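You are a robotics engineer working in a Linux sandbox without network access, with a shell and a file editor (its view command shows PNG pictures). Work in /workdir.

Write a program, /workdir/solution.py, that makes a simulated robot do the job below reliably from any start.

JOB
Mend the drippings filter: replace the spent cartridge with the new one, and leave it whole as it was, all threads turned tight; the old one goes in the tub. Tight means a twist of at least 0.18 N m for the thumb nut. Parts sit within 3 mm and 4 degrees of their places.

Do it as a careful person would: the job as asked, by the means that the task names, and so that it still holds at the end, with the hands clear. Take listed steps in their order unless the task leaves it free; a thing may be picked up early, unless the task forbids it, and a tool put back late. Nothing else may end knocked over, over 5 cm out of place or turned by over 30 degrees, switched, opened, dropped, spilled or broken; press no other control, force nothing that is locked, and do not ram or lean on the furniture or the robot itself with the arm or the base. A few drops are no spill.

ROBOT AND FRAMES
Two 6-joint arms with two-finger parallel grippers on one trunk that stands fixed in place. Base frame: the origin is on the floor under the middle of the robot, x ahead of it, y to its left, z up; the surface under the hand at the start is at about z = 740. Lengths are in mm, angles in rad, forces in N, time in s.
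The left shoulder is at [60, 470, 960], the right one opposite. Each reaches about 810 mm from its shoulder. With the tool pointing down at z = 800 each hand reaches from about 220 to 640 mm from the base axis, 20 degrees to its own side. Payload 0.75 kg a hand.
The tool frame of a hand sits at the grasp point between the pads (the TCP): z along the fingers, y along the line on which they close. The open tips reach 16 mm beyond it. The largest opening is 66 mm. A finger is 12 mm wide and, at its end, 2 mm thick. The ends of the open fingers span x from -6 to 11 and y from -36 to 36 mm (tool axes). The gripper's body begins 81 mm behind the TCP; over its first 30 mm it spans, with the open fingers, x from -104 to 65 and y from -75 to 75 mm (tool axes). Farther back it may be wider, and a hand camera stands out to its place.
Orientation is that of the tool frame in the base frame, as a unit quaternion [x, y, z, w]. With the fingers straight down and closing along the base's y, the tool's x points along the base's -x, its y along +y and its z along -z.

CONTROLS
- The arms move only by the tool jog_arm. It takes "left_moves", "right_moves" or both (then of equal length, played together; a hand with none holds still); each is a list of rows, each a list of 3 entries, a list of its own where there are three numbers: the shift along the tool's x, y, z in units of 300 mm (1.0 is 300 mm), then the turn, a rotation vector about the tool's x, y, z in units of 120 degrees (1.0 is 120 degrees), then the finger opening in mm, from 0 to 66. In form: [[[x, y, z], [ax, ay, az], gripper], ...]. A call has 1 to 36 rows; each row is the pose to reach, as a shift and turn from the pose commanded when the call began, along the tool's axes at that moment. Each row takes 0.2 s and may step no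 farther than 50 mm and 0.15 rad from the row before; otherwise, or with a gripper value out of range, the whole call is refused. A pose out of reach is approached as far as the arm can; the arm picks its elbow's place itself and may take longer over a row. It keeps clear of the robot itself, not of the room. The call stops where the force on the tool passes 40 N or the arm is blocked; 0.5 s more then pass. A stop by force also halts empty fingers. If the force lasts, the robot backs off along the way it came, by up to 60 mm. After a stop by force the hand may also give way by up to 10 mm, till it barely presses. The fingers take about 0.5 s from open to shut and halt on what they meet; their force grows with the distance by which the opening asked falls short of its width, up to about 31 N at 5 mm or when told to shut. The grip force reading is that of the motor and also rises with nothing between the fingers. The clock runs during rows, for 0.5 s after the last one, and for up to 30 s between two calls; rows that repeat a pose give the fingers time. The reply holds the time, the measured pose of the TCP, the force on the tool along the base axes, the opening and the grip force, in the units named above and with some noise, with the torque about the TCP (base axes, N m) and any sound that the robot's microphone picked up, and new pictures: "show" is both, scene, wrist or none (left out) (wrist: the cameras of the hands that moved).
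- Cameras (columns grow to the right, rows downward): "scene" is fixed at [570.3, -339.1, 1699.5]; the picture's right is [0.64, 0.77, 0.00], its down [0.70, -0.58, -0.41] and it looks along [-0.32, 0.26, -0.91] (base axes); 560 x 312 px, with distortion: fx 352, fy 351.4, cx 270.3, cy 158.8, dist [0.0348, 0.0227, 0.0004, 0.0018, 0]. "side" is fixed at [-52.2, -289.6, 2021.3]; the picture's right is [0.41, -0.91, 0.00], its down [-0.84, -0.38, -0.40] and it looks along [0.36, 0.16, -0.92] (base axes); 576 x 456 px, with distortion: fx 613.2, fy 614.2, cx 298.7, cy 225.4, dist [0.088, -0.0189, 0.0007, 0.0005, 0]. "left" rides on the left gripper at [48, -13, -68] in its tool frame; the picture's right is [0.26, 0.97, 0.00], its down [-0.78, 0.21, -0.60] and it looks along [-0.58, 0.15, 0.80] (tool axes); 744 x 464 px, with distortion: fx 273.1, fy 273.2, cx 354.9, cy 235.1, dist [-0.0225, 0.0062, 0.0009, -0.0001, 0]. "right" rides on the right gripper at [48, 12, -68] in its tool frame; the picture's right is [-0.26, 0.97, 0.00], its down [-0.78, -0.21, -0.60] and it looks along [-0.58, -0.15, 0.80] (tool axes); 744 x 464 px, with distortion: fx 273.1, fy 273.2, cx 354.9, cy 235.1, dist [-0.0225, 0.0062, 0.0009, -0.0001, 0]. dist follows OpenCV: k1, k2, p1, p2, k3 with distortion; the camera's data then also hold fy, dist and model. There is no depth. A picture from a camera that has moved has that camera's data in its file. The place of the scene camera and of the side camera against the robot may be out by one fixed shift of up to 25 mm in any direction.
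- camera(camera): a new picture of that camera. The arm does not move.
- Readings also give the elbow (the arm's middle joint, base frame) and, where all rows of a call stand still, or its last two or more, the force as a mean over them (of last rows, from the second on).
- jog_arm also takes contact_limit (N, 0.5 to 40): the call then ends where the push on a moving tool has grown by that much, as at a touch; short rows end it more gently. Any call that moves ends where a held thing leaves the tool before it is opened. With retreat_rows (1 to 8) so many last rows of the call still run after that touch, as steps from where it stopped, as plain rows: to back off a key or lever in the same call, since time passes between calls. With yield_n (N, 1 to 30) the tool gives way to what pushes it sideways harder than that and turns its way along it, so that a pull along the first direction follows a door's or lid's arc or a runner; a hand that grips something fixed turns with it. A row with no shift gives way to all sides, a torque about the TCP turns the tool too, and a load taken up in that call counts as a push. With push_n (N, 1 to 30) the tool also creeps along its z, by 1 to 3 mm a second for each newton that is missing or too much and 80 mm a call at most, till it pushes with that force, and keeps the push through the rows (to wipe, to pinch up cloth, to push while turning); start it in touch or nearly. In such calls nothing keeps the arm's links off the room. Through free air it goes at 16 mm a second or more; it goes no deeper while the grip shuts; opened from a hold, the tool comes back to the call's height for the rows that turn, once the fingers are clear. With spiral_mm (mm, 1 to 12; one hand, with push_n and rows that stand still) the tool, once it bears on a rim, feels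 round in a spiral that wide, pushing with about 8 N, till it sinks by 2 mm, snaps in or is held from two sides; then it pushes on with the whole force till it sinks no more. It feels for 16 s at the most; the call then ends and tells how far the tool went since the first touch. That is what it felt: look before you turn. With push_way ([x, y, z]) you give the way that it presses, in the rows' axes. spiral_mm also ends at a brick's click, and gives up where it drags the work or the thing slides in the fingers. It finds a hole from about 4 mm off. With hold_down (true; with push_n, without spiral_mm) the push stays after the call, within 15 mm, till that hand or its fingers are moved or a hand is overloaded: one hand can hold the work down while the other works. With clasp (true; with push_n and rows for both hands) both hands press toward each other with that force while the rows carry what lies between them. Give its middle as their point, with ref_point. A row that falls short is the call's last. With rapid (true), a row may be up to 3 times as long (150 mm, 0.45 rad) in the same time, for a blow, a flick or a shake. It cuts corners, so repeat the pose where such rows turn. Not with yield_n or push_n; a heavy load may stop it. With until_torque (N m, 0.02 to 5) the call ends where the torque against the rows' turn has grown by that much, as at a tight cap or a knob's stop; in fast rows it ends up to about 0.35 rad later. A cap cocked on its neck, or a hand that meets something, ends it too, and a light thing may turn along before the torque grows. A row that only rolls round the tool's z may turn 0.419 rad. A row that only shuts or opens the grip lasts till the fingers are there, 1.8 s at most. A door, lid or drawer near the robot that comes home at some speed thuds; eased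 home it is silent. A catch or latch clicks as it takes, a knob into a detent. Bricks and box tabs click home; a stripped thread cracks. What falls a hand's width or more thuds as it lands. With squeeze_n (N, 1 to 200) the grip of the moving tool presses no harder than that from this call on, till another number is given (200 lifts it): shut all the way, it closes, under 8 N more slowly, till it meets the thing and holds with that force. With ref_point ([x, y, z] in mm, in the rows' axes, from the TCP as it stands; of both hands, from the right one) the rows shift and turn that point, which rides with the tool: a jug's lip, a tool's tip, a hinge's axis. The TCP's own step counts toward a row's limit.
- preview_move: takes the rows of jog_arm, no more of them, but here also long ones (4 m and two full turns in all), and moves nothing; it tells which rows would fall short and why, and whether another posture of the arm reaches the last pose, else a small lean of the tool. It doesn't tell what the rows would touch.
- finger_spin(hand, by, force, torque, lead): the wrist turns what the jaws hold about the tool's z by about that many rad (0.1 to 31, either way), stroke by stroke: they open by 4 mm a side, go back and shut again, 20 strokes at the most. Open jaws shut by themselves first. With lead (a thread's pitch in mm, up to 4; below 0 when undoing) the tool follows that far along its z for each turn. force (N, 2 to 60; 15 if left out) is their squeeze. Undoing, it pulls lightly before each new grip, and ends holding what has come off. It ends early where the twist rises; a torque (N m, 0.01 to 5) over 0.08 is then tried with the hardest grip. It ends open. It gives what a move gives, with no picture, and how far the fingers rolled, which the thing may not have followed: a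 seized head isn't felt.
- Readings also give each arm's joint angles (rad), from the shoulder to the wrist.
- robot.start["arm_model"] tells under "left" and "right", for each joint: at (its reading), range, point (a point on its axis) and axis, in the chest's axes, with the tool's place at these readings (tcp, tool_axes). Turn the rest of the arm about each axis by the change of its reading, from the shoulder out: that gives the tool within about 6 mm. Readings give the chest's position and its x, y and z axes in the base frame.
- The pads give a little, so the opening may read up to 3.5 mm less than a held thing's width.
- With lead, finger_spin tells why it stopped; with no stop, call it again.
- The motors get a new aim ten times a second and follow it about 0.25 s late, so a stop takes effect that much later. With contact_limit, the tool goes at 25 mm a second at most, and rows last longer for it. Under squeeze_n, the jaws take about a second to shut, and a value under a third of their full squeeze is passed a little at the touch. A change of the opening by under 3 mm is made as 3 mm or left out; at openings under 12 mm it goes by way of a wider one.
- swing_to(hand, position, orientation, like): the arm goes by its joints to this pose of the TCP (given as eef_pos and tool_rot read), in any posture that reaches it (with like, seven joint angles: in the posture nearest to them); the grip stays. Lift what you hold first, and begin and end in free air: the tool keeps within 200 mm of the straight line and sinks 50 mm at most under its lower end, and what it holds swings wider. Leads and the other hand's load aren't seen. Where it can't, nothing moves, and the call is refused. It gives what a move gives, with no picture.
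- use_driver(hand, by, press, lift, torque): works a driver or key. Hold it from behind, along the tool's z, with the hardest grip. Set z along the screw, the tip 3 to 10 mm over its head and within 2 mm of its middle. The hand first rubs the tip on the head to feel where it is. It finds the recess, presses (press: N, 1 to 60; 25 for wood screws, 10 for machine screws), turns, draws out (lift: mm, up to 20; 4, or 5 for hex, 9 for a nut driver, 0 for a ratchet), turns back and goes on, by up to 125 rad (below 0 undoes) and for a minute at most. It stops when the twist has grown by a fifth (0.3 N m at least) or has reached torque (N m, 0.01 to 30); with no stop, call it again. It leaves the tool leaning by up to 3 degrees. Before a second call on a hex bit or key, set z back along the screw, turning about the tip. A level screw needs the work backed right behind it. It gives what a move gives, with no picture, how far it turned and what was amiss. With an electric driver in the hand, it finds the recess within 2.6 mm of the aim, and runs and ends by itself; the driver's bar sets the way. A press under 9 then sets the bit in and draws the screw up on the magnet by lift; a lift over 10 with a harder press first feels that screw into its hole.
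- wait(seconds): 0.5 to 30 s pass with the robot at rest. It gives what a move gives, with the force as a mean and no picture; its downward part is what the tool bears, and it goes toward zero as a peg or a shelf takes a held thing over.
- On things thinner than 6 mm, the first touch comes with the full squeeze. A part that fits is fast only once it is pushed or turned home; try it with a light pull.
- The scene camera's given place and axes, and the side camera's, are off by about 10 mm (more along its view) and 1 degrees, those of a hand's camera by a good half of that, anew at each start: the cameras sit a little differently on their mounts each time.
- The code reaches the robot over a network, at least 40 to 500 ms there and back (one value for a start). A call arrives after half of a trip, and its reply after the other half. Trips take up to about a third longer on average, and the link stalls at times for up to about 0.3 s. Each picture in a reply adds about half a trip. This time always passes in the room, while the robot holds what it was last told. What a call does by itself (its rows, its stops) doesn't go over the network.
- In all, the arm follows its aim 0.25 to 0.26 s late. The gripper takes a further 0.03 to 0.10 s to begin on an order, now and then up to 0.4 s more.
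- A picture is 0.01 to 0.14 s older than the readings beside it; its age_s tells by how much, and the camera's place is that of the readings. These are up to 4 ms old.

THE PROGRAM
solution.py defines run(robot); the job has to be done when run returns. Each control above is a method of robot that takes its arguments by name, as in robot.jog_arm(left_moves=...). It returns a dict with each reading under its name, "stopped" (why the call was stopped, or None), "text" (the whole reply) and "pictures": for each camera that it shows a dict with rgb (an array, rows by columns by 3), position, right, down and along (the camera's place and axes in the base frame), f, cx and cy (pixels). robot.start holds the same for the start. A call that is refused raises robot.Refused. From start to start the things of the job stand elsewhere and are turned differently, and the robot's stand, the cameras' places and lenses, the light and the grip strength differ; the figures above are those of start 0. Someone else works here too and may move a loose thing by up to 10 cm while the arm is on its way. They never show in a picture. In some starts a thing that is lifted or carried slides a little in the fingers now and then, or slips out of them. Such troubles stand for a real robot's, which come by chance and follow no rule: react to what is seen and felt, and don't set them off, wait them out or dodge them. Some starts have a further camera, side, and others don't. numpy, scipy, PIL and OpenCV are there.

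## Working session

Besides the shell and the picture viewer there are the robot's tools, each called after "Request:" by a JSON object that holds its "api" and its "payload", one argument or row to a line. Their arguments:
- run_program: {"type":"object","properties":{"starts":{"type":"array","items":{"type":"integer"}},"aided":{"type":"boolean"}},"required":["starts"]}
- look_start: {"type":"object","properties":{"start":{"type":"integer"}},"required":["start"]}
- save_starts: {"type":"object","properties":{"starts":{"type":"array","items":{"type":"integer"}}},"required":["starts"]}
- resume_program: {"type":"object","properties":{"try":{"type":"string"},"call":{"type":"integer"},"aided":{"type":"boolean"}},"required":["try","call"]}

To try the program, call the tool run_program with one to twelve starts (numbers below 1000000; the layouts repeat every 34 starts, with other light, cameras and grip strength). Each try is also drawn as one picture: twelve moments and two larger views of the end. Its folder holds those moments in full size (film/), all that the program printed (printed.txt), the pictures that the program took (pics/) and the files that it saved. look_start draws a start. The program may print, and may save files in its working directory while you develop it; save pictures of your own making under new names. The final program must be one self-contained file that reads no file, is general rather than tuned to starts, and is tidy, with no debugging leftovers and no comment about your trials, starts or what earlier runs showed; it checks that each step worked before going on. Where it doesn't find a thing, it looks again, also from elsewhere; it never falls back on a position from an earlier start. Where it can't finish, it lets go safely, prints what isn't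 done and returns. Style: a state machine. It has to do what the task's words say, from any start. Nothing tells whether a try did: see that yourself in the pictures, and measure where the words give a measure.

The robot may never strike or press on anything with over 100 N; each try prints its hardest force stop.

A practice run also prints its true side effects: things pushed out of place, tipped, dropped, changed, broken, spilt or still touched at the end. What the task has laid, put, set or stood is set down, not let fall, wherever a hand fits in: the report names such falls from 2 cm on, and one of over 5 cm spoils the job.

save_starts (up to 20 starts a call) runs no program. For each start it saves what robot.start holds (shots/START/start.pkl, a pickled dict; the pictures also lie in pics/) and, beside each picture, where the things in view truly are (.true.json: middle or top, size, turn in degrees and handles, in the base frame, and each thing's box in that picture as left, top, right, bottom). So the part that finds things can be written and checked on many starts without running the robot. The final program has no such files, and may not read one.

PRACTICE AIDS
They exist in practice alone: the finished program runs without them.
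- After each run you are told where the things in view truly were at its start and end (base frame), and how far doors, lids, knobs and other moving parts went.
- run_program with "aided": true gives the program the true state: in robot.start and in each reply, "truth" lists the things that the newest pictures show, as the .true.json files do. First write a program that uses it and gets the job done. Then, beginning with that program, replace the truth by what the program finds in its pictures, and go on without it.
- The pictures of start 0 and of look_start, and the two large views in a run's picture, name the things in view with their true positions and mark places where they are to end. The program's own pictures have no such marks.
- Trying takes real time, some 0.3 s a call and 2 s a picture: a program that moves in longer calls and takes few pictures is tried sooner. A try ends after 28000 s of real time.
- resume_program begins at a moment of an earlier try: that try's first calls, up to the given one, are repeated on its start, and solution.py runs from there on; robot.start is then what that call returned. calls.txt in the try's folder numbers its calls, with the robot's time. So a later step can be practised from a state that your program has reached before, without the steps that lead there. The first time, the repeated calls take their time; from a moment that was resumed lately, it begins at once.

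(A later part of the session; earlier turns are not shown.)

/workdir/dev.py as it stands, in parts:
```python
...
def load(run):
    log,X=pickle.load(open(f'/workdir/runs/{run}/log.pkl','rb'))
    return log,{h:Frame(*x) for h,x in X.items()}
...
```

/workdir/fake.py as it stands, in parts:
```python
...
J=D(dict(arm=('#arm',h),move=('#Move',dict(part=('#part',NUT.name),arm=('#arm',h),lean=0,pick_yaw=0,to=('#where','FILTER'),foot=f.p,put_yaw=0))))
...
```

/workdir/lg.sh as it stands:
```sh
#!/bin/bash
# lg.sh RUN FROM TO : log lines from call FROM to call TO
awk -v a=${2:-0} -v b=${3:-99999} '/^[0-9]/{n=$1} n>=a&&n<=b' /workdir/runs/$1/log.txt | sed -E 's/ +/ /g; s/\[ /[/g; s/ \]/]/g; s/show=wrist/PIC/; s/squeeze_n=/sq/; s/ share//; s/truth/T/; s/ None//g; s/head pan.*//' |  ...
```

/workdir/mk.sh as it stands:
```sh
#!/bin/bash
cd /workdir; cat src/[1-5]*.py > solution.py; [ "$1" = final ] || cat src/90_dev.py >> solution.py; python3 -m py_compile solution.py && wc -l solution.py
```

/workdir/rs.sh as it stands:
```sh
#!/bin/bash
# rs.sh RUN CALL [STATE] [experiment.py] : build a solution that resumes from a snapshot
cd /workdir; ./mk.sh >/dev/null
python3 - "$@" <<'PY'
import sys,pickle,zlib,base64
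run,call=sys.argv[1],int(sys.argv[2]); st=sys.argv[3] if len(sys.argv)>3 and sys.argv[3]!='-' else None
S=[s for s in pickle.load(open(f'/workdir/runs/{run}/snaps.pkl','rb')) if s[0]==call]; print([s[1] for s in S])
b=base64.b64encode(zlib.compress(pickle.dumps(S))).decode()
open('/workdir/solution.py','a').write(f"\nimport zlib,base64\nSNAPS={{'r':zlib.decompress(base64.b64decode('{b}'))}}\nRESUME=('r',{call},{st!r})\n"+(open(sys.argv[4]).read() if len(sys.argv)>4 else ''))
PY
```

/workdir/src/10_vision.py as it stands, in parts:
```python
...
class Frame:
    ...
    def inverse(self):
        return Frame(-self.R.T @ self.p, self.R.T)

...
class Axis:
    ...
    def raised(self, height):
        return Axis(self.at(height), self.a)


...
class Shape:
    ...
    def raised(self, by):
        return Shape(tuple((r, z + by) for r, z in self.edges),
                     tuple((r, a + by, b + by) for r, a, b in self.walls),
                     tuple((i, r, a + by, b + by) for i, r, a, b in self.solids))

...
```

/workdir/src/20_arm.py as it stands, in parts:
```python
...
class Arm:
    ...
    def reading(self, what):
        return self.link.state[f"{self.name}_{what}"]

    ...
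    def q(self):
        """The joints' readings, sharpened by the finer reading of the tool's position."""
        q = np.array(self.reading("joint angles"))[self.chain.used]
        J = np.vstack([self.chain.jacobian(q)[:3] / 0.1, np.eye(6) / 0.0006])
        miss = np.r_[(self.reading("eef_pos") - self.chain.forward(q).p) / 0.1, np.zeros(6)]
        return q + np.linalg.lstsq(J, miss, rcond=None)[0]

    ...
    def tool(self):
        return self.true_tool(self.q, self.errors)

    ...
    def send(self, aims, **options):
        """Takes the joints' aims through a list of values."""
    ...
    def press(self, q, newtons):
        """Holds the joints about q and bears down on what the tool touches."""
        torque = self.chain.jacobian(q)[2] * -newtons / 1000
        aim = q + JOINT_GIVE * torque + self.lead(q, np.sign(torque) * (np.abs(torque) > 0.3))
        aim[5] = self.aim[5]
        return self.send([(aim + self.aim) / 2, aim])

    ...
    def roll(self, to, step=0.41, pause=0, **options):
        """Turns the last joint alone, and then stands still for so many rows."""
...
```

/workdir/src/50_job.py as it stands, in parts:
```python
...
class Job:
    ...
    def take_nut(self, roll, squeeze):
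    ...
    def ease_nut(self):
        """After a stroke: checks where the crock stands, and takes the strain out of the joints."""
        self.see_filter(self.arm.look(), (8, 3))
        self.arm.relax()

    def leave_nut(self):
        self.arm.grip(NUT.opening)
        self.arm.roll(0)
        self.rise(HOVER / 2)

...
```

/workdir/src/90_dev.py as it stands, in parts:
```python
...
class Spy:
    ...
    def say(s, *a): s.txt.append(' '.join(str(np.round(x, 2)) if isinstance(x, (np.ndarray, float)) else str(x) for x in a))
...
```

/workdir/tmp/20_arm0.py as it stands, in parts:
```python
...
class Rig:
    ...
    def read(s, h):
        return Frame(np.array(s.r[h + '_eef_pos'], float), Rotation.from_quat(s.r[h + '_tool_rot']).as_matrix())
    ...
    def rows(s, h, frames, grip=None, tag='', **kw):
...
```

```bash
cd /workdir && grep -n "TIGHTEN" runs/025_start7/log.txt; awk '/== TIGHTEN/{f=1} f{print} /== CHOOSE/{if(f) exit}' runs/025_start7/log.txt | sed -E 's/ +/ /g; s/\[ /[/g; s/ \]/]/g; s/show=wrist/PIC/; s/squeeze_n=/sq/; s/ share//; s/truth/T/; s/ None//g' | grep -v -E "T (tub|scrap|kit|label|drippings filter|green|red|filter lid|strainer|hopper|spent)" | cut -c1-150 | (head -22; echo ...; tail -75)
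```

```text
632:== TIGHTEN thumb nut rise 6.3
== TIGHTEN thumb nut rise 6.3
337 l 2 sq200 t 576.8 [383.9 96.4 916.5] [-1.2 0.6] F [-1 1 2] Tz -0.03 roll 0.01 gap 37.8 head pan, tilt: [0.188, 1.091]
338 l 7 t 578.9 [383.6 96.3 913.6] [-1.5 0.8] F [-7 6 -1] Tz 0.0 roll 2.59 gap 37.8 head pan, tilt: [0.188, 1.091]
339 l 3 t 580.2 [382.9 96.8 901.5] [-0.2 -0.1] F [12 -12 0] Tz 0.0 roll 2.60 gap 37.8 head pan, tilt: [0.188, 1.091]
340 l 1 t 581.2 [381.2 98.6 901.3] [-0.6 0.3] F [-7 6 -4] Tz 0.05 roll 2.59 gap 37.8 head pan, tilt: [0.188, 1.091]
341 l 1 t 582.1 [382.3 97.7 901.6] [-0.2 0.2] F [-1 2 -1] Tz -0.03 roll 2.59 gap 37.8 head pan, tilt: [0.188, 1.091]
342 l 2 sq16 t 584.3 [382.7 97. 902.] [-0.1 0.] F [-3 3 0] Tz 0.0 roll 2.59 gap 27.0 head pan, tilt: [0.188, 1.091]
343 l 2 t 585.4 [382.5 97. 901.8] [-0.1 0.] F [5 -5 12] Tz -0.03 roll 2.59 gap 27.0 head pan, tilt: [0.188, 1.091]
344 l 13 until_torque=0.1 t 588.9 [382.8 97.6 900.8] [-0.3 -0.] F [0 -1 8] Tz 0.04 roll -2.59 gap 26.7 head pan, tilt: [0.188, 1.091]
345 l 1 PIC t 589.8 [382.8 97.4 900.7] [-0.1 -0.] F [2 -2 11] Tz 0.02 roll -2.59 gap 26.7 head pan, tilt: [0.188, 1.091]
 T thumb nut [384.0, 102.0, 893.0] 145.0 0
 fit see_filter 0.69/302 [382.3 97.6 828.7] [-0.1 0.9] moved [0.1 -0.5 0.5] 
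346 l 1 t 591.1 [382.8 97.4 900.7] [-0.1 -0.] F [0 1 0] Tz -0.01 roll -2.60 gap 26.7 head pan, tilt: [0.188, 1.091]
347 l 2 sq200 t 592.2 [382.8 97.4 900.8] [-0.1 -0.] F [1 -1 -1] Tz 0.0 roll -2.60 gap 37.8 head pan, tilt: [0.188, 1.091]
348 l 13 t 595.5 [383.5 96.5 901.] [0. -0.3] F [1 -1 -1] Tz 0.03 roll 2.58 gap 37.8 head pan, tilt: [0.188, 1.091]
349 l 1 t 596.4 [382.7 97.3 901.1] [-0.2 -0.1] F [1 -1 -1] Tz 0.04 roll 2.59 gap 37.8 head pan, tilt: [0.188, 1.091]
350 l 2 sq16 t 597.9 [382.5 97.5 901.1] [-0.3 -0.1] F [0 0 0] Tz 0.02 roll 2.59 gap 26.7 head pan, tilt: [0.188, 1.091]
351 l 2 t 599.0 [382.4 97.5 901.1] [-0.3 -0.] F [3 -4 12] Tz -0.02 roll 2.59 gap 26.7 head pan, tilt: [0.188, 1.091]
352 l 13 until_torque=0.1 t 602.3 [382.9 97.4 900.2] [-0.3 -0.2] F [4 -5 12] Tz -0.01 roll -2.59 gap 26.7 head pan, tilt: [0.188, 1.091]
353 l 1 PIC t 603.2 [382.9 97.5 900.1] [-0.4 -0.2] F [5 -5 11] Tz -0.03 roll -2.60 gap 26.7 head pan, tilt: [0.188, 1.091]
 T thumb nut [384.0, 102.0, 892.0] -152.0 0
 fit see_filter 0.70/303 [382.2 97.5 828.7] [-0.5 0.6] moved [-0. -0.1 0.1] 
...
423 l 4 t 721.0 [382.4 99.5 887.9] [0. 0.3] F [8 -9 16] Tz 0.3 roll -1.03 gap 24.3 head pan, tilt: [0.188, 1.091]
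424 l 4 t 722.5 [382.4 99.5 887.9] [0. 0.3] F [8 -9 15] Tz 0.33 roll -1.05 gap 24.3 head pan, tilt: [0.188, 1.091]
425 l 4 t 724.0 [382.4 99.4 887.9] [0. 0.3] F [9 -8 18] Tz 0.31 roll -1.08 gap 24.3 head pan, tilt: [0.188, 1.091]
426 l 4 t 725.5 [382.2 98.8 888.] [0.1 0.3] F [5 -6 16] Tz 0.33 roll -1.11 gap 24.3 head pan, tilt: [0.188, 1.091]
427 l 4 t 727.0 [382.2 98.8 888.1] [0.1 0.2] F [0 0 12] Tz 0.4 roll -1.14 gap 24.3 head pan, tilt: [0.188, 1.091]
428 l 4 t 728.5 [382.2 98.8 888.] [0. 0.3] F [5 -6 14] Tz 0.36 roll -1.18 gap 24.3 head pan, tilt: [0.188, 1.091]
429 l 4 t 730.0 [382.1 98.7 888.] [0.1 0.3] F [8 -8 15] Tz 0.35 roll -1.20 gap 24.3 head pan, tilt: [0.188, 1.091]
430 l 4 t 731.5 [382.1 98.6 888.] [0.1 0.2] F [4 -5 15] Tz 0.37 roll -1.23 gap 24.3 head pan, tilt: [0.188, 1.091]
431 l 4 t 733.1 [382. 98.6 888.] [-0. 0.2] F [4 -6 14] Tz 0.34 roll -1.27 gap 24.3 head pan, tilt: [0.188, 1.091]
432 l 4 t 734.6 [382. 98.6 888.1] [0. 0.3] F [0 -2 11] Tz 0.38 roll -1.29 gap 24.3 head pan, tilt: [0.188, 1.091]
433 l 4 t 736.1 [381.9 98.6 888.] [0. 0.3] F [5 -5 14] Tz 0.28 roll -1.33 gap 24.3 head pan, tilt: [0.188, 1.091]
434 l 4 t 737.6 [382. 98.6 888.] [0. 0.3] F [6 -6 16] Tz 0.28 roll -1.36 gap 24.3 head pan, tilt: [0.188, 1.091]
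435 l 4 t 739.1 [382. 98.6 888.] [0. 0.3] F [5 -6 16] Tz 0.31 roll -1.39 gap 24.3 head pan, tilt: [0.188, 1.091]
436 l 4 t 740.6 [382. 98.6 888.] [0. 0.3] F [6 -6 16] Tz 0.3 roll -1.41 gap 24.3 head pan, tilt: [0.188, 1.091]
437 l 4 t 742.1 [382.1 98.5 888.] [0.1 0.3] F [5 -6 16] Tz 0.36 roll -1.45 gap 24.3 head pan, tilt: [0.188, 1.091]
438 l 4 t 743.6 [382. 98.5 888.] [0. 0.3] F [5 -6 16] Tz 0.34 roll -1.48 gap 24.3 head pan, tilt: [0.188, 1.091]
439 l 4 t 745.1 [382. 98.4 888.] [0. 0.3] F [5 -6 16] Tz 0.35 roll -1.51 gap 24.3 head pan, tilt: [0.188, 1.091]
440 l 4 t 746.6 [381.9 98.5 887.9] [0.1 0.2] F [9 -10 18] Tz 0.34 roll -1.54 gap 24.3 head pan, tilt: [0.188, 1.091]
441 l 1 PIC t 747.6 [381.9 98.5 887.9] [0.1 0.2] F [10 -10 18] Tz 0.31 roll -1.54 gap 24.3 head pan, tilt: [0.188, 1.091]
 T drippings crock [383.0, 103.0, 816.0] -79.0 0
 T new cartridge [383.0, 103.0, 851.0] -117.0 0
 T clamp disc [383.0, 103.0, 874.0] -87.0 0
 T thumb nut [383.0, 103.0, 887.0] -66.0 0
 fit see_filter 0.64/312 [380.6 97.4 828.2] [-0.9 -0.2] moved [-1.4 -0.5 -0.4] 
442 l 1 t 748.8 [381.7 98.4 888.] [-0. 0.2] F [-8 8 1] Tz 0.21 roll -1.54 gap 24.3 head pan, tilt: [0.188, 1.091]
443 l 2 sq200 t 750.1 [382. 98.3 888.4] [0.1 0.2] F [-7 7 -2] Tz 0.07 roll -1.56 gap 38.4 head pan, tilt: [0.188, 1.091]
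444 l 11 t 753.0 [383.1 97.8 888.7] [0.4 0.1] F [4 -4 2] Tz -0.02 roll 2.60 gap 38.4 head pan, tilt: [0.188, 1.091]
445 l 1 t 754.0 [380.8 97.5 892.4] [0. 0.1] F [-1 1 -6] Tz 0.02 roll 2.61 gap 38.4 head pan, tilt: [0.188, 1.091]
446 l 1 t 754.9 [380.6 96.9 894.5] [0.2 -0.] F [5 -6 -4] Tz -0.01 roll 2.61 gap 38.4 head pan, tilt: [0.188, 1.091]
447 l 2 sq16 t 756.6 [380.7 96.9 894.9] [0.2 -0.1] F [6 -7 0] Tz 0.04 roll 2.62 gap 26.7 head pan, tilt: [0.188, 1.091]
448 l 2 t 757.7 [380.8 96.8 894.7] [0.3 -0.1] F [2 0 13] Tz 0.03 roll 2.62 gap 26.7 head pan, tilt: [0.188, 1.091]
449 l 21 until_torque=0.1 t 758.9 [380.8 95.8 893.3] [0.2 -0.4] F [2 -1 0] Tz -0.07 roll 2.52 gap 27.0 stopped in row 3 (left hand): the torque grew b
450 l 2 sq200 t 760.0 [380.8 95.8 893.4] [0.3 -0.3] F [6 -6 5] Tz -0.17 roll 2.53 gap 26.7 head pan, tilt: [0.188, 1.091]
451 l 2 t 761.1 [381. 95.9 893.1] [0.5 -0.1] F [10 -10 21] Tz -0.11 roll 2.54 gap 26.7 head pan, tilt: [0.188, 1.091]
452 l 4 t 762.6 [380.6 96.4 891.7] [0.4 -0.1] F [8 -10 18] Tz 0.18 roll 2.50 gap 25.5 head pan, tilt: [0.188, 1.091]
453 l 4 t 764.6 [380.6 97. 888.2] [0.1 0.2] F [7 -9 16] Tz 0.14 roll 2.43 gap 24.9 head pan, tilt: [0.188, 1.091]
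454 l 4 t 766.1 [380.5 97.1 888.2] [0.1 0.2] F [7 -6 16] Tz 0.24 roll 2.38 gap 24.6 head pan, tilt: [0.188, 1.091]
455 l 4 t 767.6 [380.5 97. 888.1] [0.2 0.1] F [12 -13 18] Tz 0.22 roll 2.32 gap 24.6 head pan, tilt: [0.188, 1.091]
456 l 4 t 769.1 [380.4 97.2 888.1] [0.2 0.1] F [6 -7 16] Tz 0.31 roll 2.27 gap 24.6 head pan, tilt: [0.188, 1.091]
457 l 4 t 770.7 [380.3 97.2 888.1] [0.2 0.1] F [5 -7 15] Tz 0.33 roll 2.24 gap 24.6 head pan, tilt: [0.188, 1.091]
458 l 4 t 772.2 [380.2 97.2 888.1] [0.2 0.1] F [6 -7 14] Tz 0.36 roll 2.21 gap 24.6 head pan, tilt: [0.188, 1.091]
459 l 4 t 773.7 [380.2 97.2 888.1] [0.2 0.1] F [6 -8 15] Tz 0.4 roll 2.18 gap 24.6 head pan, tilt: [0.188, 1.091]
460 l 4 t 775.2 [380.2 97.1 888.1] [0.2 0.1] F [1 -1 13] Tz 0.36 roll 2.15 gap 24.6 head pan, tilt: [0.188, 1.091]
461 l 4 t 776.7 [380.1 97.2 888.1] [0.1 0.2] F [-3 1 12] Tz 0.39 roll 2.12 gap 24.6 head pan, tilt: [0.188, 1.091]
462 l 4 t 778.2 [380.1 97.1 888.1] [0.1 0.2] F [-2 1 12] Tz 0.39 roll 2.09 gap 24.6 head pan, tilt: [0.188, 1.091]
463 l 4 t 779.8 [380.1 97.2 888.1] [0.1 0.1] F [6 -7 17] Tz 0.17 roll 2.05 gap 24.6 head pan, tilt: [0.188, 1.091]
464 l 4 t 781.3 [380. 97.5 887.8] [-0.1 0.2] F [10 -11 19] Tz 0.27 roll 1.99 gap 24.6 head pan, tilt: [0.188, 1.091]
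465 l 4 t 782.8 [379.9 97.6 887.8] [-0.1 0.2] F [-2 2 11] Tz 0.4 roll 1.94 gap 24.6 head pan, tilt: [0.188, 1.091]
466 l 4 t 784.3 [379.9 97.6 887.8] [-0. 0.2] F [-2 1 11] Tz 0.46 roll 1.91 gap 24.6 head pan, tilt: [0.188, 1.091]
467 l 4 t 785.8 [379.8 97.6 887.8] [-0.1 0.2] F [7 -9 17] Tz 0.37 roll 1.88 gap 24.6 head pan, tilt: [0.188, 1.091]
468 l 4 t 787.3 [379.8 97.7 887.8] [-0.1 0.2] F [5 -8 17] Tz 0.37 roll 1.85 gap 24.6 head pan, tilt: [0.188, 1.091]
469 l 4 t 788.8 [379.8 97.7 887.7] [-0.2 0.2] F [-2 2 12] Tz 0.44 roll 1.82 gap 24.6 head pan, tilt: [0.188, 1.091]
470 l 4 t 790.3 [379.8 97.6 887.7] [-0.2 0.3] F [-3 1 11] Tz 0.4 roll 1.79 gap 24.6 head pan, tilt: [0.188, 1.091]
471 l 4 t 791.9 [379.7 97.7 887.7] [-0.2 0.3] F [5 -7 17] Tz 0.3 roll 1.76 gap 24.6 head pan, tilt: [0.188, 1.091]
472 l 4 t 793.4 [379.8 97.7 887.6] [-0.2 0.2] F [6 -8 17] Tz 0.33 roll 1.73 gap 24.6 head pan, tilt: [0.188, 1.091]
473 l 4 t 794.9 [379.6 97.8 887.7] [-0.2 0.2] F [9 -12 18] Tz 0.32 roll 1.69 gap 24.6 head pan, tilt: [0.188, 1.091]
474 l 4 t 796.4 [379.6 97.8 887.8] [-0.2 0.2] F [1 -3 14] Tz 0.43 roll 1.67 gap 24.6 head pan, tilt: [0.188, 1.091]
475 l 4 t 797.9 [379.6 97.9 887.7] [-0.2 0.3] F [9 -9 18] Tz 0.45 roll 1.64 gap 24.6 head pan, tilt: [0.188, 1.091]
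476 l 1 PIC t 798.8 [379.5 97.9 887.7] [-0.1 0.3] F [8 -10 17] Tz 0.42 roll 1.64 gap 24.6 head pan, tilt: [0.188, 1.091]
 T drippings crock [382.0, 103.0, 816.0] -79.0 0
 T new cartridge [383.0, 104.0, 851.0] -119.0 0
 T clamp disc [382.0, 103.0, 873.0] -89.0 0
 T thumb nut [382.0, 103.0, 887.0] -111.0 0
 fit see_filter 0.75/308 [379.7 98.9 828.2] [0.8 0.3] moved [-0.8 1.4 0.] 
477 l 1 t 800.3 [379.4 97.8 888.] [-0.1 0.2] F [5 -6 3] Tz 0.36 roll 1.63 gap 24.6 head pan, tilt: [0.188, 1.091]
478 l 2 sq200 t 801.6 [379.3 98.5 888.1] [-0.1 0.4] F [5 -6 3] Tz 0.04 roll 1.61 gap 41.7 head pan, tilt: [0.188, 1.091]
479 l 4 t 803.1 [380.6 100. 888.5] [-0.1 0.5] F [-5 5 -2] Tz -0.02 roll 0.03 gap 41.7 head pan, tilt: [0.188, 1.091]
480 l 3 t 804.4 [378.3 100.3 907.5] [-0.5 1.2] F [-1 1 -6] Tz 0.02 roll 0.02 gap 41.7 head pan, tilt: [0.188, 1.091]
481 l 1 PIC t 805.4 [378.4 100.2 908.] [-0.5 1.2] F [0 0 -6] Tz 0.03 roll 0.02 gap 41.7 head pan, tilt: [0.188, 1.091]
 T drippings crock [382.0, 103.0, 816.0] -80.0 0
 T new cartridge [382.0, 104.0, 851.0] -120.0 0
 T clamp disc [382.0, 104.0, 874.0] -90.0 0
 fit see_filter 0.73/314 [379.7 99.1 828.3] [0.8 0.3] moved [-0. 0.2 0.1] 
 fit see 0.70/111 [379.7 98.6 880.4] [1.2 -0.1] moved [-0.8 -0.7 0.] 
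== CHOOSE rise 0.1
```

```bash
cd /workdir && ./lg.sh 025_start7 395 424 130; cat > t14.py <<'E'
import pickle,sys,glob,re
import numpy as np
for run in sorted(glob.glob('runs/02[5-6]_*')):
    log,_=pickle.load(open(run+'/log2.pkl','rb'))
    lines=open(run+'/log.txt').read().split('\n')
    st={};cur='';n=0
    for l in lines:
        m=re.match(r'(\d+) ',l)
        if m: n=int(m.group(1)); st[n]=cur
        elif l.startswith('== ') and l.split()[1].isupper() and l.split()[1]!='SETBACK': cur=l.split()[1][:3]+(':n' if 'thumb' in l else '')
    out=[]
    for i,(name,h,r,arms) in enumerate(log):
        if not r['pictures']: continue
        T={t['name']:t for t in r.get('truth',[]) if 'centre' in t}
        if all(k in T for k in('thumb nut','drippings crock','clamp disc','new cartridge')) and st.get(i+1,'')=='TIG:n':
            c=T['drippings crock']
            out.append('(%s)'%' '.join('%d'%round((T[k]['yaw']-c['yaw']+540)%360-180) for k in('thumb nut','clamp disc','new cartridge')))
    print(run[5:],' '.join(out[5:]))
E
python3 t14.py
```

```text
395 l 2 sq200 t 676.1 [381.6 97.7 895.] [-0. 0.3] F [-2 3 -2] Tz 0.02 roll -2.60 gap 38.1 
396 l 13 t 679.4 [382. 97.5 895.2] [0.2 0.3] F [-1 3 -3] Tz -0.02 roll 2.59 gap 38.1 
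397 l 2 sq16 t 680.9 [382.1 97.6 895.4] [0.2 0.2] F [1 1 0] Tz -0.02 roll 2.60 gap 27.3 
398 l 2 t 682.0 [382.1 97.3 895.3] [0.3 0.3] F [3 -3 12] Tz -0.03 roll 2.60 gap 27.3 
399 l 21 until_torque=0.1 t 685.0 [381.2 98.3 893.9] [-0.1 0.4] F [-9 10 0] Tz -0.22 roll 0.19 gap 27.6 stopped in row 11 (left ha
400 l 2 sq200 t 686.1 [381.3 98.3 893.8] [-0.1 0.4] F [5 -4 5] Tz -0.17 roll 0.19 gap 27.3 
401 l 2 t 687.3 [381.3 98.3 893.6] [0.1 0.2] F [6 -7 25] Tz -0.15 roll 0.20 gap 27.3 
402 l 4 t 688.8 [381.4 98.4 893.7] [0.3 0.3] F [3 -3 22] Tz 0.08 roll 0.16 gap 27.3 
403 l 4 t 690.3 [381.4 98.5 893.6] [0.2 0.3] F [-3 2 16] Tz 0.03 roll 0.09 gap 27.3 
404 l 4 t 691.8 [381.5 98.6 893.6] [0.1 0.3] F [7 -6 23] Tz 0.05 roll 0.03 gap 27.3 
405 l 4 t 693.4 [381.5 98.6 893.6] [0.2 0.3] F [3 -4 21] Tz 0.06 roll -0.02 gap 27.3 
406 l 4 t 694.9 [381.6 98.7 893.5] [0.2 0.3] F [7 -7 23] Tz 0.05 roll -0.08 gap 27.3 
407 l 4 t 696.4 [381.6 98.7 893.6] [0.2 0.3] F [0 0 17] Tz 0.11 roll -0.15 gap 27.3 
408 l 4 t 697.9 [381.7 98.7 893.4] [0.2 0.3] F [0 0 18] Tz 0.11 roll -0.21 gap 27.3 
409 l 4 t 699.4 [381.7 98.8 893.4] [0. 0.3] F [-7 5 16] Tz 0.15 roll -0.26 gap 27.3 
410 l 4 t 700.9 [381.7 98.8 893.5] [0.1 0.3] F [9 -7 25] Tz 0.1 roll -0.32 gap 27.3 
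411 l 4 t 702.4 [381.7 98.8 893.5] [0.2 0.3] F [-6 5 16] Tz 0.17 roll -0.38 gap 27.3 
412 l 4 t 703.9 [381.7 98.9 893.4] [0.1 0.3] F [4 -4 20] Tz 0.16 roll -0.44 gap 27.3 
413 l 4 t 705.9 [382.1 99.4 889.7] [0.2 0.4] F [8 -6 18] Tz -0.03 roll -0.52 gap 25.2 
414 l 4 t 707.4 [382. 99.9 888.1] [-0. 0.6] F [1 -1 14] Tz 0.03 roll -0.57 gap 24.6 
415 l 4 t 708.9 [382.1 100. 888.1] [-0. 0.6] F [4 -6 15] Tz 0.19 roll -0.62 gap 24.6 
416 l 4 t 710.4 [382.2 100. 888.] [-0. 0.6] F [7 -7 16] Tz 0.22 roll -0.68 gap 24.6 
417 l 4 t 712.0 [382.4 100. 888.] [-0. 0.5] F [8 -8 16] Tz 0.28 roll -0.74 gap 24.6 
418 l 4 t 713.5 [382.3 100.1 888.] [0. 0.5] F [10 -10 18] Tz 0.22 roll -0.76 gap 24.6 
419 l 4 t 715.0 [382.3 100. 888.] [0. 0.5] F [4 -2 15] Tz 0.27 roll -0.81 gap 24.6 
420 l 4 t 716.5 [382.4 99.8 888.] [0. 0.5] F [0 1 13] Tz 0.25 roll -0.88 gap 24.6 
421 l 4 t 718.0 [382.6 99.7 888.] [0.1 0.4] F [6 -6 16] Tz 0.26 roll -0.94 gap 24.6 
422 l 4 t 719.5 [382.4 99.6 888.] [0.1 0.4] F [8 -8 17] Tz 0.3 roll -0.99 gap 24.3 
423 l 4 t 721.0 [382.4 99.5 887.9] [0. 0.3] F [8 -9 16] Tz 0.3 roll -1.03 gap 24.3 
424 l 4 t 722.5 [382.4 99.5 887.9] [0. 0.3] F [8 -9 15] Tz 0.33 roll -1.05 gap 24.3 
025_start0 (166 -2 151) (-134 -2 151) (60 -2 151) (60 -2 151)
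025_start12 (158 0 -16) (-141 0 -16) (59 0 -17) (60 0 -16)
025_start5 (110 -23 138) (173 -23 138) (-11 -23 138) (-11 -23 138)
025_start7 (169 -7 -37) (-129 -7 -37) (13 -8 -38) (-32 -10 -40) (-31 -10 -40)
026_start1 
026_start10 (111 3 144) (171 3 144) (2 2 144) (2 2 144)
026_start2 (166 0 -30) (-133 0 -30) (58 0 -30) (55 0 -30) (52 0 -30) (51 0 -30) (51 0 -30) (51 0 -30) (49 0 -30) (45 0 -30) (40 0 -30) (40 0 -30)
026_start3 (114 -3 123) (172 -3 123) (6 -2 124) (4 -2 123) (0 -3 123) (-4 -3 123) (-3 -3 123) (-5 -3 123) (-7 -3 123) (-7 -3 123)
026_start4 (173 5 -126) (-124 5 -126) (53 6 -125) (49 5 -125) (49 5 -125)
026_start6 (175 22 122) (-126 22 122) (45 21 121) (44 21 121) (42 21 121) (38 21 121) (35 21 121) (35 21 121) (33 21 121) (33 21 121)
026_start8 (167 1 -79) (-131 1 -79) (71 1 -79) (55 1 -79) (54 1 -79) (54 1 -79) (53 1 -79) (53 1 -79) (50 1 -79) (50 1 -79) (48 0 -79) (48 0 -79)
026_start9 (115 3 -20) (175 3 -20) (1 3 -20) (0 3 -20) (-3 3 -20) (-2 3 -20) (18 3 -20) (18 3 -20) (13 3 -20) (-5 2 -21) (-4 3 -20)
```

```bash
cd /workdir && cat fake.py; head -5 runs/027_start3/calls.txt; for r in 026_start3 026_start4 026_start8; do grep -B2 -A12 "== UNSCREW" runs/$r/log.txt | sed -E 's/ +/ /g' | cut -c1-150 | grep -v truth; done
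```

```text
# fake.py RUN CALL : make a snapshot (nut on the rod, arm over it) for runs without one
exec(open('dv.py').read())
run,call=sys.argv[1],int(sys.argv[2]); R=Run(run); name,h,st,arms=R.log[call-1]; nxt=R.log[call][3]
f=[f for f in R.fits if f['call']<=call and f['who']=='see_filter'][-1]['place']
D=lambda d:('#dict',list(d.items()))
A=[D(dict(errors=arms[n][0],mount=('#Frame',dict(p=arms[n][1],R=arms[n][2])),friction=nxt[n][3],aim=nxt[n][5],opening=arms[n][4])) for n in('left','right')]
W=D(dict(filter=('#Axis',dict(p=f.p,a=f.a)),rise=float(sys.argv[3]),where=('#dict',[(('#part',p.name),('#where','FILTER')) for p in(NEW,DISC,NUT)])))
J=D(dict(arm=('#arm',h),move=('#Move',dict(part=('#part',NUT.name),arm=('#arm',h),lean=0,pick_yaw=0,to=('#where','FILTER'),foot=f.p,put_yaw=0))))
pickle.dump([(call,'TIGHTEN',[J,W]+A)],open(R.dir+'/snaps.pkl','wb'))
1 4.3 s jog_arm
2 7.1 s jog_arm
3 8.9 s jog_arm
4 10.1 s jog_arm
5 10.9 s jog_arm
 fit see_filter share 0.69/313 [402.9 42.1 826.7] [0.1 0.2] moved [0.4 0.1 0.2] 
 fit see share 0.64/112 [403.3 41.6 878.6] [ 0.6 -0.2] moved [ 0.3 -0.7 -0.1] 
== UNSCREW thumb nut rise -0.1
91 l 2 squeeze_n=200 t 163.1 [404.5 39.2 909.5] [-0.3 0.6] F [-4 4 1] Tz -0.03 roll -0.05 gap 38.1 
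92 l 7 t 165.2 [403.5 39.9 905.7] [-0.6 0.9] F [-7 8 -2] Tz -0.01 roll -2.59 gap 38.1 
93 l 1 t 166.2 [403.7 42.9 898.2] [-0. -0.3] F [ 14 -16 0] Tz 0.04 roll -2.60 gap 38.1 
94 l 1 t 166.9 [402.8 42.4 898.3] [-0.1 -0.7] F [-4 6 -4] Tz 0.01 roll -2.60 gap 38.1 
95 l 2 squeeze_n=200 t 168.1 [402.6 41.9 898.4] [-0.1 -0.7] F [-3 3 0] Tz 0.0 roll -2.60 gap 27.2 
96 l 2 t 169.1 [402.8 41.9 898.2] [-0.1 -0.7] F [ 10 -11 20] Tz 0.04 roll -2.60 gap 27.2 
97 l 7 t 171.1 [402.5 41.8 898.3] [-0.1 -0.8] F [-5 5 12] Tz -0.08 roll -2.01 gap 27.2 
98 l 2 t 172.2 [402.5 41.6 898.2] [-0.1 -0.7] F [ 4 -4 14] Tz -0.05 roll -2.01 gap 27.2 
99 l 12 t 175.1 [403. 42.1 898.2] [ 0.2 -0.8] F [ 10 -12 16] Tz -0.05 roll 2.58 gap 26.9 
100 l 1 show=wrist t 175.9 [402.9 42.1 898.2] [ 0.1 -0.8] F [-2 3 7] Tz -0.05 roll 2.60 gap 26.9 
 fit see_filter share 0.63/292 [402.4 41.7 826.6] [-0.4 0.8] moved [-0.5 -0.4 -0.1] 
 fit see_filter share 0.68/320 [296.7 -41.2 827.8] [0.3 0.1] moved [-0. 0.4 0.6] 
 fit see share 0.67/119 [296.6 -41. 880.3] [0.5 0.6] moved [-0.4 0.1 0.2] 
== UNSCREW thumb nut rise 0.6
92 r 2 squeeze_n=200 t 199.0 [299. -38.9 912. ] [-0.5 -0.8] F [-3 -7 1] Tz -0.03 roll -0.00 gap 38.2 
93 r 7 t 201.4 [298.9 -40. 909.6] [-0.5 -1. ] F [1 3 2] Tz 0.01 roll 2.59 gap 38.2 
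94 r 3 t 202.9 [295.8 -41.8 900. ] [0.1 0.1] F [ 7 14 0] Tz -0.01 roll 2.60 gap 38.2 
95 r 1 t 204.0 [297. -40.1 899.7] [0.6 0.7] F [5 8 0] Tz -0.07 roll 2.60 gap 38.2 
96 r 1 t 205.2 [296.9 -40.6 898.9] [0.5 0.6] F [6 8 0] Tz 0.03 roll 2.60 gap 38.2 
97 r 2 squeeze_n=200 t 206.7 [296.8 -40.9 899. ] [0.5 0.6] F [3 4 1] Tz 0.09 roll 2.60 gap 27.4 
98 r 2 t 208.1 [297. -41. 898.9] [0.6 0.8] F [ 4 9 19] Tz -0.06 roll 2.60 gap 27.4 
99 r 6 t 210.2 [297. -41.1 898.8] [0.5 0.8] F [ 6 11 17] Tz -0.13 roll 2.01 gap 27.4 
100 r 2 t 211.5 [297. -41.1 898.9] [0.6 0.8] F [-2 -3 7] Tz -0.14 roll 2.01 gap 27.4 
101 r 12 t 214.8 [297. -40.9 898.9] [0.5 0.8] F [ 4 5 13] Tz -0.07 roll -2.58 gap 27.4 
102 r 1 show=wrist t 216.0 [297. -41. 898.8] [0.5 0.8] F [ 4 7 13] Tz -0.1 roll -2.59 gap 27.4 
 fit see_filter share 0.70/323 [361. -12.2 828.3] [0.3 0.2] moved [0.5 0. 0.2] 
 fit see share 0.71/110 [361. -11.9 880.6] [0.6 0.4] moved [-0.2 0.1 0.2] 
== UNSCREW thumb nut rise 0.3
91 r 2 squeeze_n=200 t 176.7 [363.4 -9.8 913.4] [-0.6 -0.5] F [3 5 4] Tz 0.02 roll -0.01 gap 37.7 
92 r 7 t 178.7 [363.5 -9.9 912.8] [-0.8 -0.6] F [ -9 -12 -2] Tz 0.0 roll 2.59 gap 37.7 
93 r 3 t 179.9 [361.3 -12. 901.8] [-0.1 0.2] F [14 20 1] Tz -0.02 roll 2.59 gap 37.7 
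94 r 1 t 180.8 [361.2 -12.3 900.2] [-0. 0.1] F [ -8 -11 0] Tz -0.04 roll 2.59 gap 37.7 
95 r 2 squeeze_n=200 t 182.0 [361. -12.2 900.2] [-0.1 0.1] F [ -8 -11 0] Tz -0.01 roll 2.59 gap 27.2 
96 r 2 t 183.0 [361.2 -12.5 900.2] [-0.1 0.2] F [10 15 22] Tz -0.01 roll 2.59 gap 27.2 
97 r 6 t 184.8 [361.5 -12.5 900.2] [-0.1 0.4] F [ 1 4 15] Tz -0.07 roll 2.01 gap 27.2 
98 r 2 t 185.8 [361.4 -12.4 900.2] [-0.1 0.4] F [ 7 11 14] Tz -0.07 roll 2.00 gap 27.2 
99 r 12 t 188.8 [360.5 -12.1 900.8] [-0.2 0.4] F [ 0 1 12] Tz -0.05 roll -2.59 gap 27.2 
100 r 1 show=wrist t 189.6 [360.5 -12.1 900.8] [-0.2 0.4] F [-3 -5 8] Tz -0.06 roll -2.60 gap 27.2 
 fit see_filter share 0.66/317 [360.8 -11.5 828.4] [-0.7 -0. ] moved [-0.2 0.7 0.2] 
```

```bash
cd /workdir && cat > x2.py <<'E'
def EXPERIMENT(J, g):
    global SPIN_HEIGHT
    arm, w = J.arm, J.world
    def yaw():
        r = arm.send([arm.aim], show='wrist'); T = {t['name']: t for t in r['truth'] if 'centre' in t}
        c = T['drippings crock']; return (T['thumb nut']['yaw'] - c['yaw'] + 540) % 360 - 180, c['yaw']
    def sweep(tag, by, n, stop=9):
        out = []; F = []; y0 = yaw(); r0 = np.degrees(arm.undo * arm.q[5]); d0 = (arm.tool.inverse() @ w.filter.raised(52)).p
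        for k in range(n):
            arm.roll(arm.rolled + by, 0.045, pause=3); tz = arm.reading('ft_torque')[2]; F.append(arm.reading('wrist_force')[2])
            out.append('%.0f:%.2f' % (y0[0] + np.degrees(arm.undo * arm.q[5]) - r0, tz))
            if abs(tz) > stop: break
        g.say('#', tag, 'from', *y0, 'to', *yaw(), 'Fz %.0f' % np.mean(F), 'gap', arm.gap, np.round(d0, 1), np.round((arm.tool.inverse() @ w.filter.raised(52)).p, 1), '\n#    ', ' '.join(out))
    SPIN_HEIGHT = 17; w.rise = 0
    arm.press(J.take_nut(-0.5, 200), 7); sweep('undo 7', 0.07, 18); J.ease_nut()
    for push in (7, 0, 12, 3, 7):
        arm.press(J.take_nut(0.6, 200), push); sweep('do %s' % push, -0.07, 30, 0.34); J.ease_nut()
        arm.press(J.take_nut(-0.6, 200), push); sweep('undo %s' % push, 0.07, 18); J.ease_nut()
    J.leave_nut()
E
python3 fake.py 026_start3 90 0 && ./rs.sh 026_start3 90 - x2.py
```

```text
['TIGHTEN']
```

Request:
{"api": "resume_program", "payload": {
  "try": "026_start3",
  "call": 90,
  "aided": true
}}

```text
start 3: the program ran to its end; ended at 610 s after 325 calls; force stops 0; side effects: none; picture: runs/028_start3/film.png
truly, at the start (base frame, mm): drippings crock middle [412.0, 47.0, 816.0], turned -82.0 degrees; new cartridge middle [379.0, -171.0, 757.0], turned -40.0 degrees; hopper sleeve middle [412.0, 47.0, 875.0], turned -82.0 degrees; strainer basket middle [412.0, 47.0, 918.0], turned -82.0 degrees; filter lid middle [412.0, 47.0, 945.0], turned -82.0 degrees; scrap top [358.0, -333.0, 744.0], turned -125.0 degrees; kit label middle [347.0, 650.0, 815.0], turned -90.0 degrees; label feeder middle [373.0, 650.0, 777.0], turned -90.0 degrees; green box right inner wall middle [304.0, 808.0, 741.0], turned to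 0.0 degrees (shut 90.0, open 0.0); green box right wall top middle [304.0, 843.0, 741.0], turned to 0.0 degrees (shut 90.0, open 0.0); green box right outer wall middle [304.0, 879.0, 741.0], turned to 0.0 degrees (shut 90.0, open 0.0); green box right back ear middle [401.0, 885.0, 741.0], turned to 0.0 degrees (shut 90.0, open 0.0); green box right front ear middle [206.0, 885.0, 741.0], turned to -0.0 degrees (shut 90.0, open 0.0); tub middle [358.0, -333.0, 760.0], turned -125.0 degrees; green box right lid wing middle [501.0, 899.0, 741.0], turned to 0.0 degrees (shut 90.0, open 0.0)
truly, at the end (base frame, mm): drippings crock middle [410.0, 50.0, 816.0], turned -83.0 degrees; red seal disc middle [410.0, 50.0, 831.0], turned -83.0 degrees; new cartridge middle [379.0, -171.0, 757.0], turned -40.0 degrees; clamp disc middle [410.0, 50.0, 874.0], turned -83.0 degrees; hopper sleeve middle [396.0, 384.0, 795.0], turned -109.0 degrees; strainer basket middle [398.0, 220.0, 754.0], turned -30.0 degrees; filter lid middle [544.0, 320.0, 759.0], turned -51.0 degrees; thumb nut middle [410.0, 50.0, 887.0], turned -86.0 degrees; spent cartridge middle [410.0, 50.0, 851.0], turned -83.0 degrees; scrap top [358.0, -333.0, 744.0], turned -125.0 degrees; drippings filter leaflet middle [677.0, 7.0, 873.0], turned -83.0 degrees; tub middle [358.0, -333.0, 760.0], turned -125.0 degrees
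truly, parts that move: green box right inner wall turns from 90 (shut) to 0 (open) degrees: 0 at the start, 0 to 0 on the way, 0 at the end; green box right wall top turns from 90 (shut) to 0 (open) degrees: 0 at the start, 0 to 0 on the way, 0 at the end; green box right outer wall turns from 90 (shut) to 0 (open) degrees: 0 at the start, 0 to 0 on the way, 0 at the end; green box right back ear turns from 90 (shut) to 0 (open) degrees: 0 at the start, 0 to 0 on the way, 0 at the end; green box right front ear turns from 90 (shut) to 0 (open) degrees: -0 at the start, -0 to -0 on the way, -0 at the end; green box right lid wing turns from 90 (shut) to 0 (open) degrees: 0 at the start, 0 to 0 on the way, 0 at the end
```

```bash
cd /workdir && grep "^#" runs/028_start3/log.txt | sed 's/:0\./:./g; s/:-0\./:-./g'
```

```text
# undo 7 from 0.0 -82.0 to 68.0 -82.0 Fz 10 gap 26.6 [-0.6 -0.1 17.3] [-1.8  0.5 17.3] 
#     4:-.07 8:-.06 12:-.08 16:-.04 20:-.01 24:-.06 28:-.04 32:-.07 36:-.04 40:-.07 44:-.06 48:-.08 52:-.06 56:-.08 60:-.06 64:-.04 68:-.08 72:-.04
# do 7 from 68.0 -82.0 to -51.0 -82.0 Fz 12 gap 27.2 [-0.8  0.7 17.2] [ 0.6  0.6 16.6] 
#     65:.09 61:.06 57:.09 53:.06 48:.05 45:.07 41:.05 36:.06 32:.05 28:.06 24:.04 20:.04 17:.05 12:.13 8:.05 4:.07 1:.11 -4:.07 -8:.09 -12:.05 -16:.08 -20:.07 -24:.12 -27:.10 -32:.11 -35:.10 -40:.16 -43:.14 -47:.14 -51:.16
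# undo 7 from -51.0 -82.0 to 22.0 -82.0 Fz 12 gap 26.6 [-0.3  0.5 16.1] [-1.2  0.2 15.9] 
#     -47:-.12 -43:-.07 -39:-.11 -35:-.14 -31:-.09 -27:-.11 -23:-.09 -19:-.05 -15:-.06 -11:-.10 -7:-.06 -3:-.10 1:-.03 5:-.08 9:-.08 13:-.04 17:-.06 21:-.05
# do 0 from 22.0 -82.0 to -23.0 -84.0 Fz -2 gap 26.6 [-1.1  0.4 15.2] [-0.6  1.6 15.1] 
#     18:.08 14:.07 10:.12 7:.17 2:.14 -1:.12 -5:.15 -9:.23 -13:.20 -17:.28 -21:.29 -25:.31 -28:.40
# undo 0 from -24.0 -84.0 to 46.0 -83.0 Fz -3 gap 27.2 [-0.4 -0.2 19. ] [-0.5 -0.3 19.1] 
#     -22:-.39 -17:-.09 -13:-.08 -9:-.11 -5:-.15 -1:-.13 3:-.11 8:-.11 11:-.13 16:-.05 20:-.03 24:-.13 27:-.09 32:-.08 35:-.06 40:-.06 43:-.08 48:-.06
# do 12 from 46.0 -83.0 to -64.0 -83.0 Fz 13 gap 26.6 [-0.8  0.2 17.3] [-0.9  1.1 15.8] 
#     43:.07 38:.06 34:.02 30:.04 26:.04 22:.06 19:.06 14:.07 10:.02 6:.06 2:-.05 -2:.04 -6:.08 -9:.06 -14:.06 -18:.09 -21:.10 -25:.08 -29:.08 -34:.12 -37:.07 -42:.12 -46:.06 -49:.15 -53:.12 -57:.17 -61:.22 -65:.16 -69:.24 -73:.30
# undo 12 from -64.0 -83.0 to -1.0 -83.0 Fz 16 gap 26.6 [-1.2 -0.  17.1] [-2.8  0.3 16. ] 
#     -61:-.07 -57:-.19 -53:-.09 -49:-.12 -45:-.10 -41:-.10 -37:-.09 -33:-.10 -29:-.10 -25:-.13 -21:-.05 -17:-.10 -13:-.08 -9:-.12 -4:-.09 -1:-.07 3:-.14 7:-.08
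# do 3 from -1.0 -83.0 to -52.0 -83.0 Fz 6 gap 26.9 [ 0.   0.5 17.8] [ 0.4  1.1 17.6] 
#     -4:.05 -9:.07 -12:.07 -16:.13 -20:.12 -24:.15 -28:.14 -32:.17 -36:.18 -40:.29 -43:.34 -48:.30 -51:.48
# undo 3 from -53.0 -83.0 to 21.0 -83.0 Fz 10 gap 26.9 [-0.6 -0.6 17.3] [-0.4  0.1 17.5] 
#     -49:-.10 -45:-.10 -41:-.11 -38:-.10 -33:-.13 -29:-.12 -25:-.15 -21:-.08 -17:-.12 -13:-.06 -9:-.03 -5:-.06 -1:-.10 3:-.07 7:-.06 11:-.06 15:-.01 19:-.06
# do 7 from 21.0 -83.0 to -66.0 -83.0 Fz 11 gap 26.6 [-0.6 -0.  17.6] [-1.   1.2 16.6] 
#     17:.08 13:.04 9:.07 5:.08 1:.07 -2:.06 -7:.09 -10:.05 -15:.08 -19:.10 -23:.03 -26:.09 -31:.09 -35:.15 -38:.16 -42:.18 -46:.19 -50:.15 -54:.25 -58:.27 -62:.30 -66:.30 -70:.34 -73:.44
# undo 7 from -66.0 -83.0 to -3.0 -83.0 Fz 14 gap 26.6 [-0.4  0.  16.3] [-1.5  0.3 15.2] 
#     -63:-.12 -59:-.17 -55:-.21 -52:-.28 -47:-.20 -43:-.18 -39:-.22 -35:-.17 -31:-.08 -27:-.09 -23:-.09 -19:-.11 -15:-.10 -11:-.06 -7:-.10 -3:-.09 1:-.05 6:-.09
```

```bash
cd /workdir && cat > t15.py <<'E'
import pickle,sys,glob,re
import numpy as np
for run in sorted(glob.glob('runs/02[5-6]_*')):
    log,_=pickle.load(open(run+'/log2.pkl','rb'))
    lines=open(run+'/log.txt').read().split('\n')
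    st={};cur='';n=0
    for l in lines:
        m=re.match(r'(\d+) ',l)
        if m: n=int(m.group(1)); st[n]=cur
        elif l.startswith('== ') and l.split()[1].isupper() and l.split()[1]!='SETBACK': cur=l.split()[1][:3]
    out=[];g=[];air=[]
    for i,(name,h,r,arms) in enumerate(log):
        if st.get(i+1)!='TIG': continue
        kw=arms[h][6]; rows=kw[h+'_moves']
        if len(rows)==4 and rows[0]==rows[-1] and 'until_torque' not in kw: out.append('%d'%round(100*r[h+'_ft_torque'][2])); g.append(r[h+'_grasp_force'])
        elif out and out[-1]!='|': out.append('|')
        if len(rows)==13 and 'until_torque' not in kw: air.append(r[h+'_ft_torque'][2])
    if g: print(run[5:],h[0],'grip %.0f'%np.median(g),'air %.3f'%np.mean(air),' '.join(out[:48]))
E
python3 t15.py; for r in runs/022_*; do python3 - $r <<'E'
import pickle,sys
log,_=pickle.load(open(sys.argv[1]+'/log2.pkl','rb'))
print(sys.argv[1][5:],max(r[h+'_grasp_force'] for n,h,r,a in log if h),end='; ')
E
done
```

```text
025_start0 l grip 30 air -0.013 5 5 6 10 3 15 -3 9 16 9 23 19 24 32 35 33 39 43 42 |
025_start12 l grip 32 air 0.010 7 5 15 17 12 15 14 11 18 18 23 28 30 35 38 35 38 43 39 45 50 |
025_start5 r grip 31 air 0.009 9 5 12 11 4 16 9 8 8 22 16 30 32 23 27 32 26 30 35 39 36 40 39 45 48 |
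025_start7 l grip 32 air -0.004 8 3 5 6 5 11 11 15 10 17 16 -3 3 19 22 28 22 27 25 26 30 30 33 31 33 40 36 35 37 34 38 28 28 31 30 36 34 35 34 | 18 14 24 22 31 33 36 40
026_start10 l grip 32 air -0.019 10 14 9 12 13 9 14 6 18 22 27 26 25 33 37 33 39 40 44 47 |
026_start2 l grip 32 air -0.019 9 8 -2 13 11 12 5 12 15 11 24 11 25 16 22 26 6 7 | 22 | 36 40 32 27 24 21 15 4 | 35 | 16 16 6 8 29 | 20 16 15 3 15 29 35 42 | 21
026_start3 l grip 32 air -0.006 9 7 13 16 14 23 20 16 28 26 25 27 29 25 29 24 10 21 20 | 21 | 16 2 16 25 34 40 44 36 33 35 31 34 25 | 18 26 18 28 24 42 38 39 17 14 0 |
026_start4 r grip 32 air -0.006 1 7 7 6 10 11 13 13 19 17 21 21 24 32 37 37 33 31 20 30 15 11 14 18 29 29 31 31 30 32 37 35 12 16 13 25 | 31 30 29 23 18 22 8 18 32 37 35
026_start6 l grip 30 air -0.004 6 12 11 11 17 9 17 12 26 30 17 23 27 29 33 33 36 33 34 35 32 31 12 16 25 33 28 25 15 15 0 6 7 15 3 0 | 36 32 | 44 39 31 25 | 22 24 23
026_start8 r grip 31 air -0.004 5 7 7 8 10 7 10 11 22 19 24 18 25 21 3 4 16 | 20 31 37 30 38 36 32 36 39 35 40 39 41 22 19 28 28 28 40 42 18 24 26 17 15 12 22 14 | 15
026_start9 l grip 29 air 0.007 8 12 13 13 12 19 18 27 30 29 31 35 26 27 13 19 17 25 31 11 27 | 28 | 17 | 5 13 13 15 13 12 23 | 4 5 9 19 7 8 0 0 3 4 5 4 7 2
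022_start0 0.2; 022_start10 0.2; 022_start14 0.2; 022_start17 0.2; 022_start2 0.2; 022_start22 0.2; 022_start26 0.1; 022_start29 0.2; 022_start30 0.2; 022_start32 0.1; 022_start4 0.1; 022_start6 0.2; 
```

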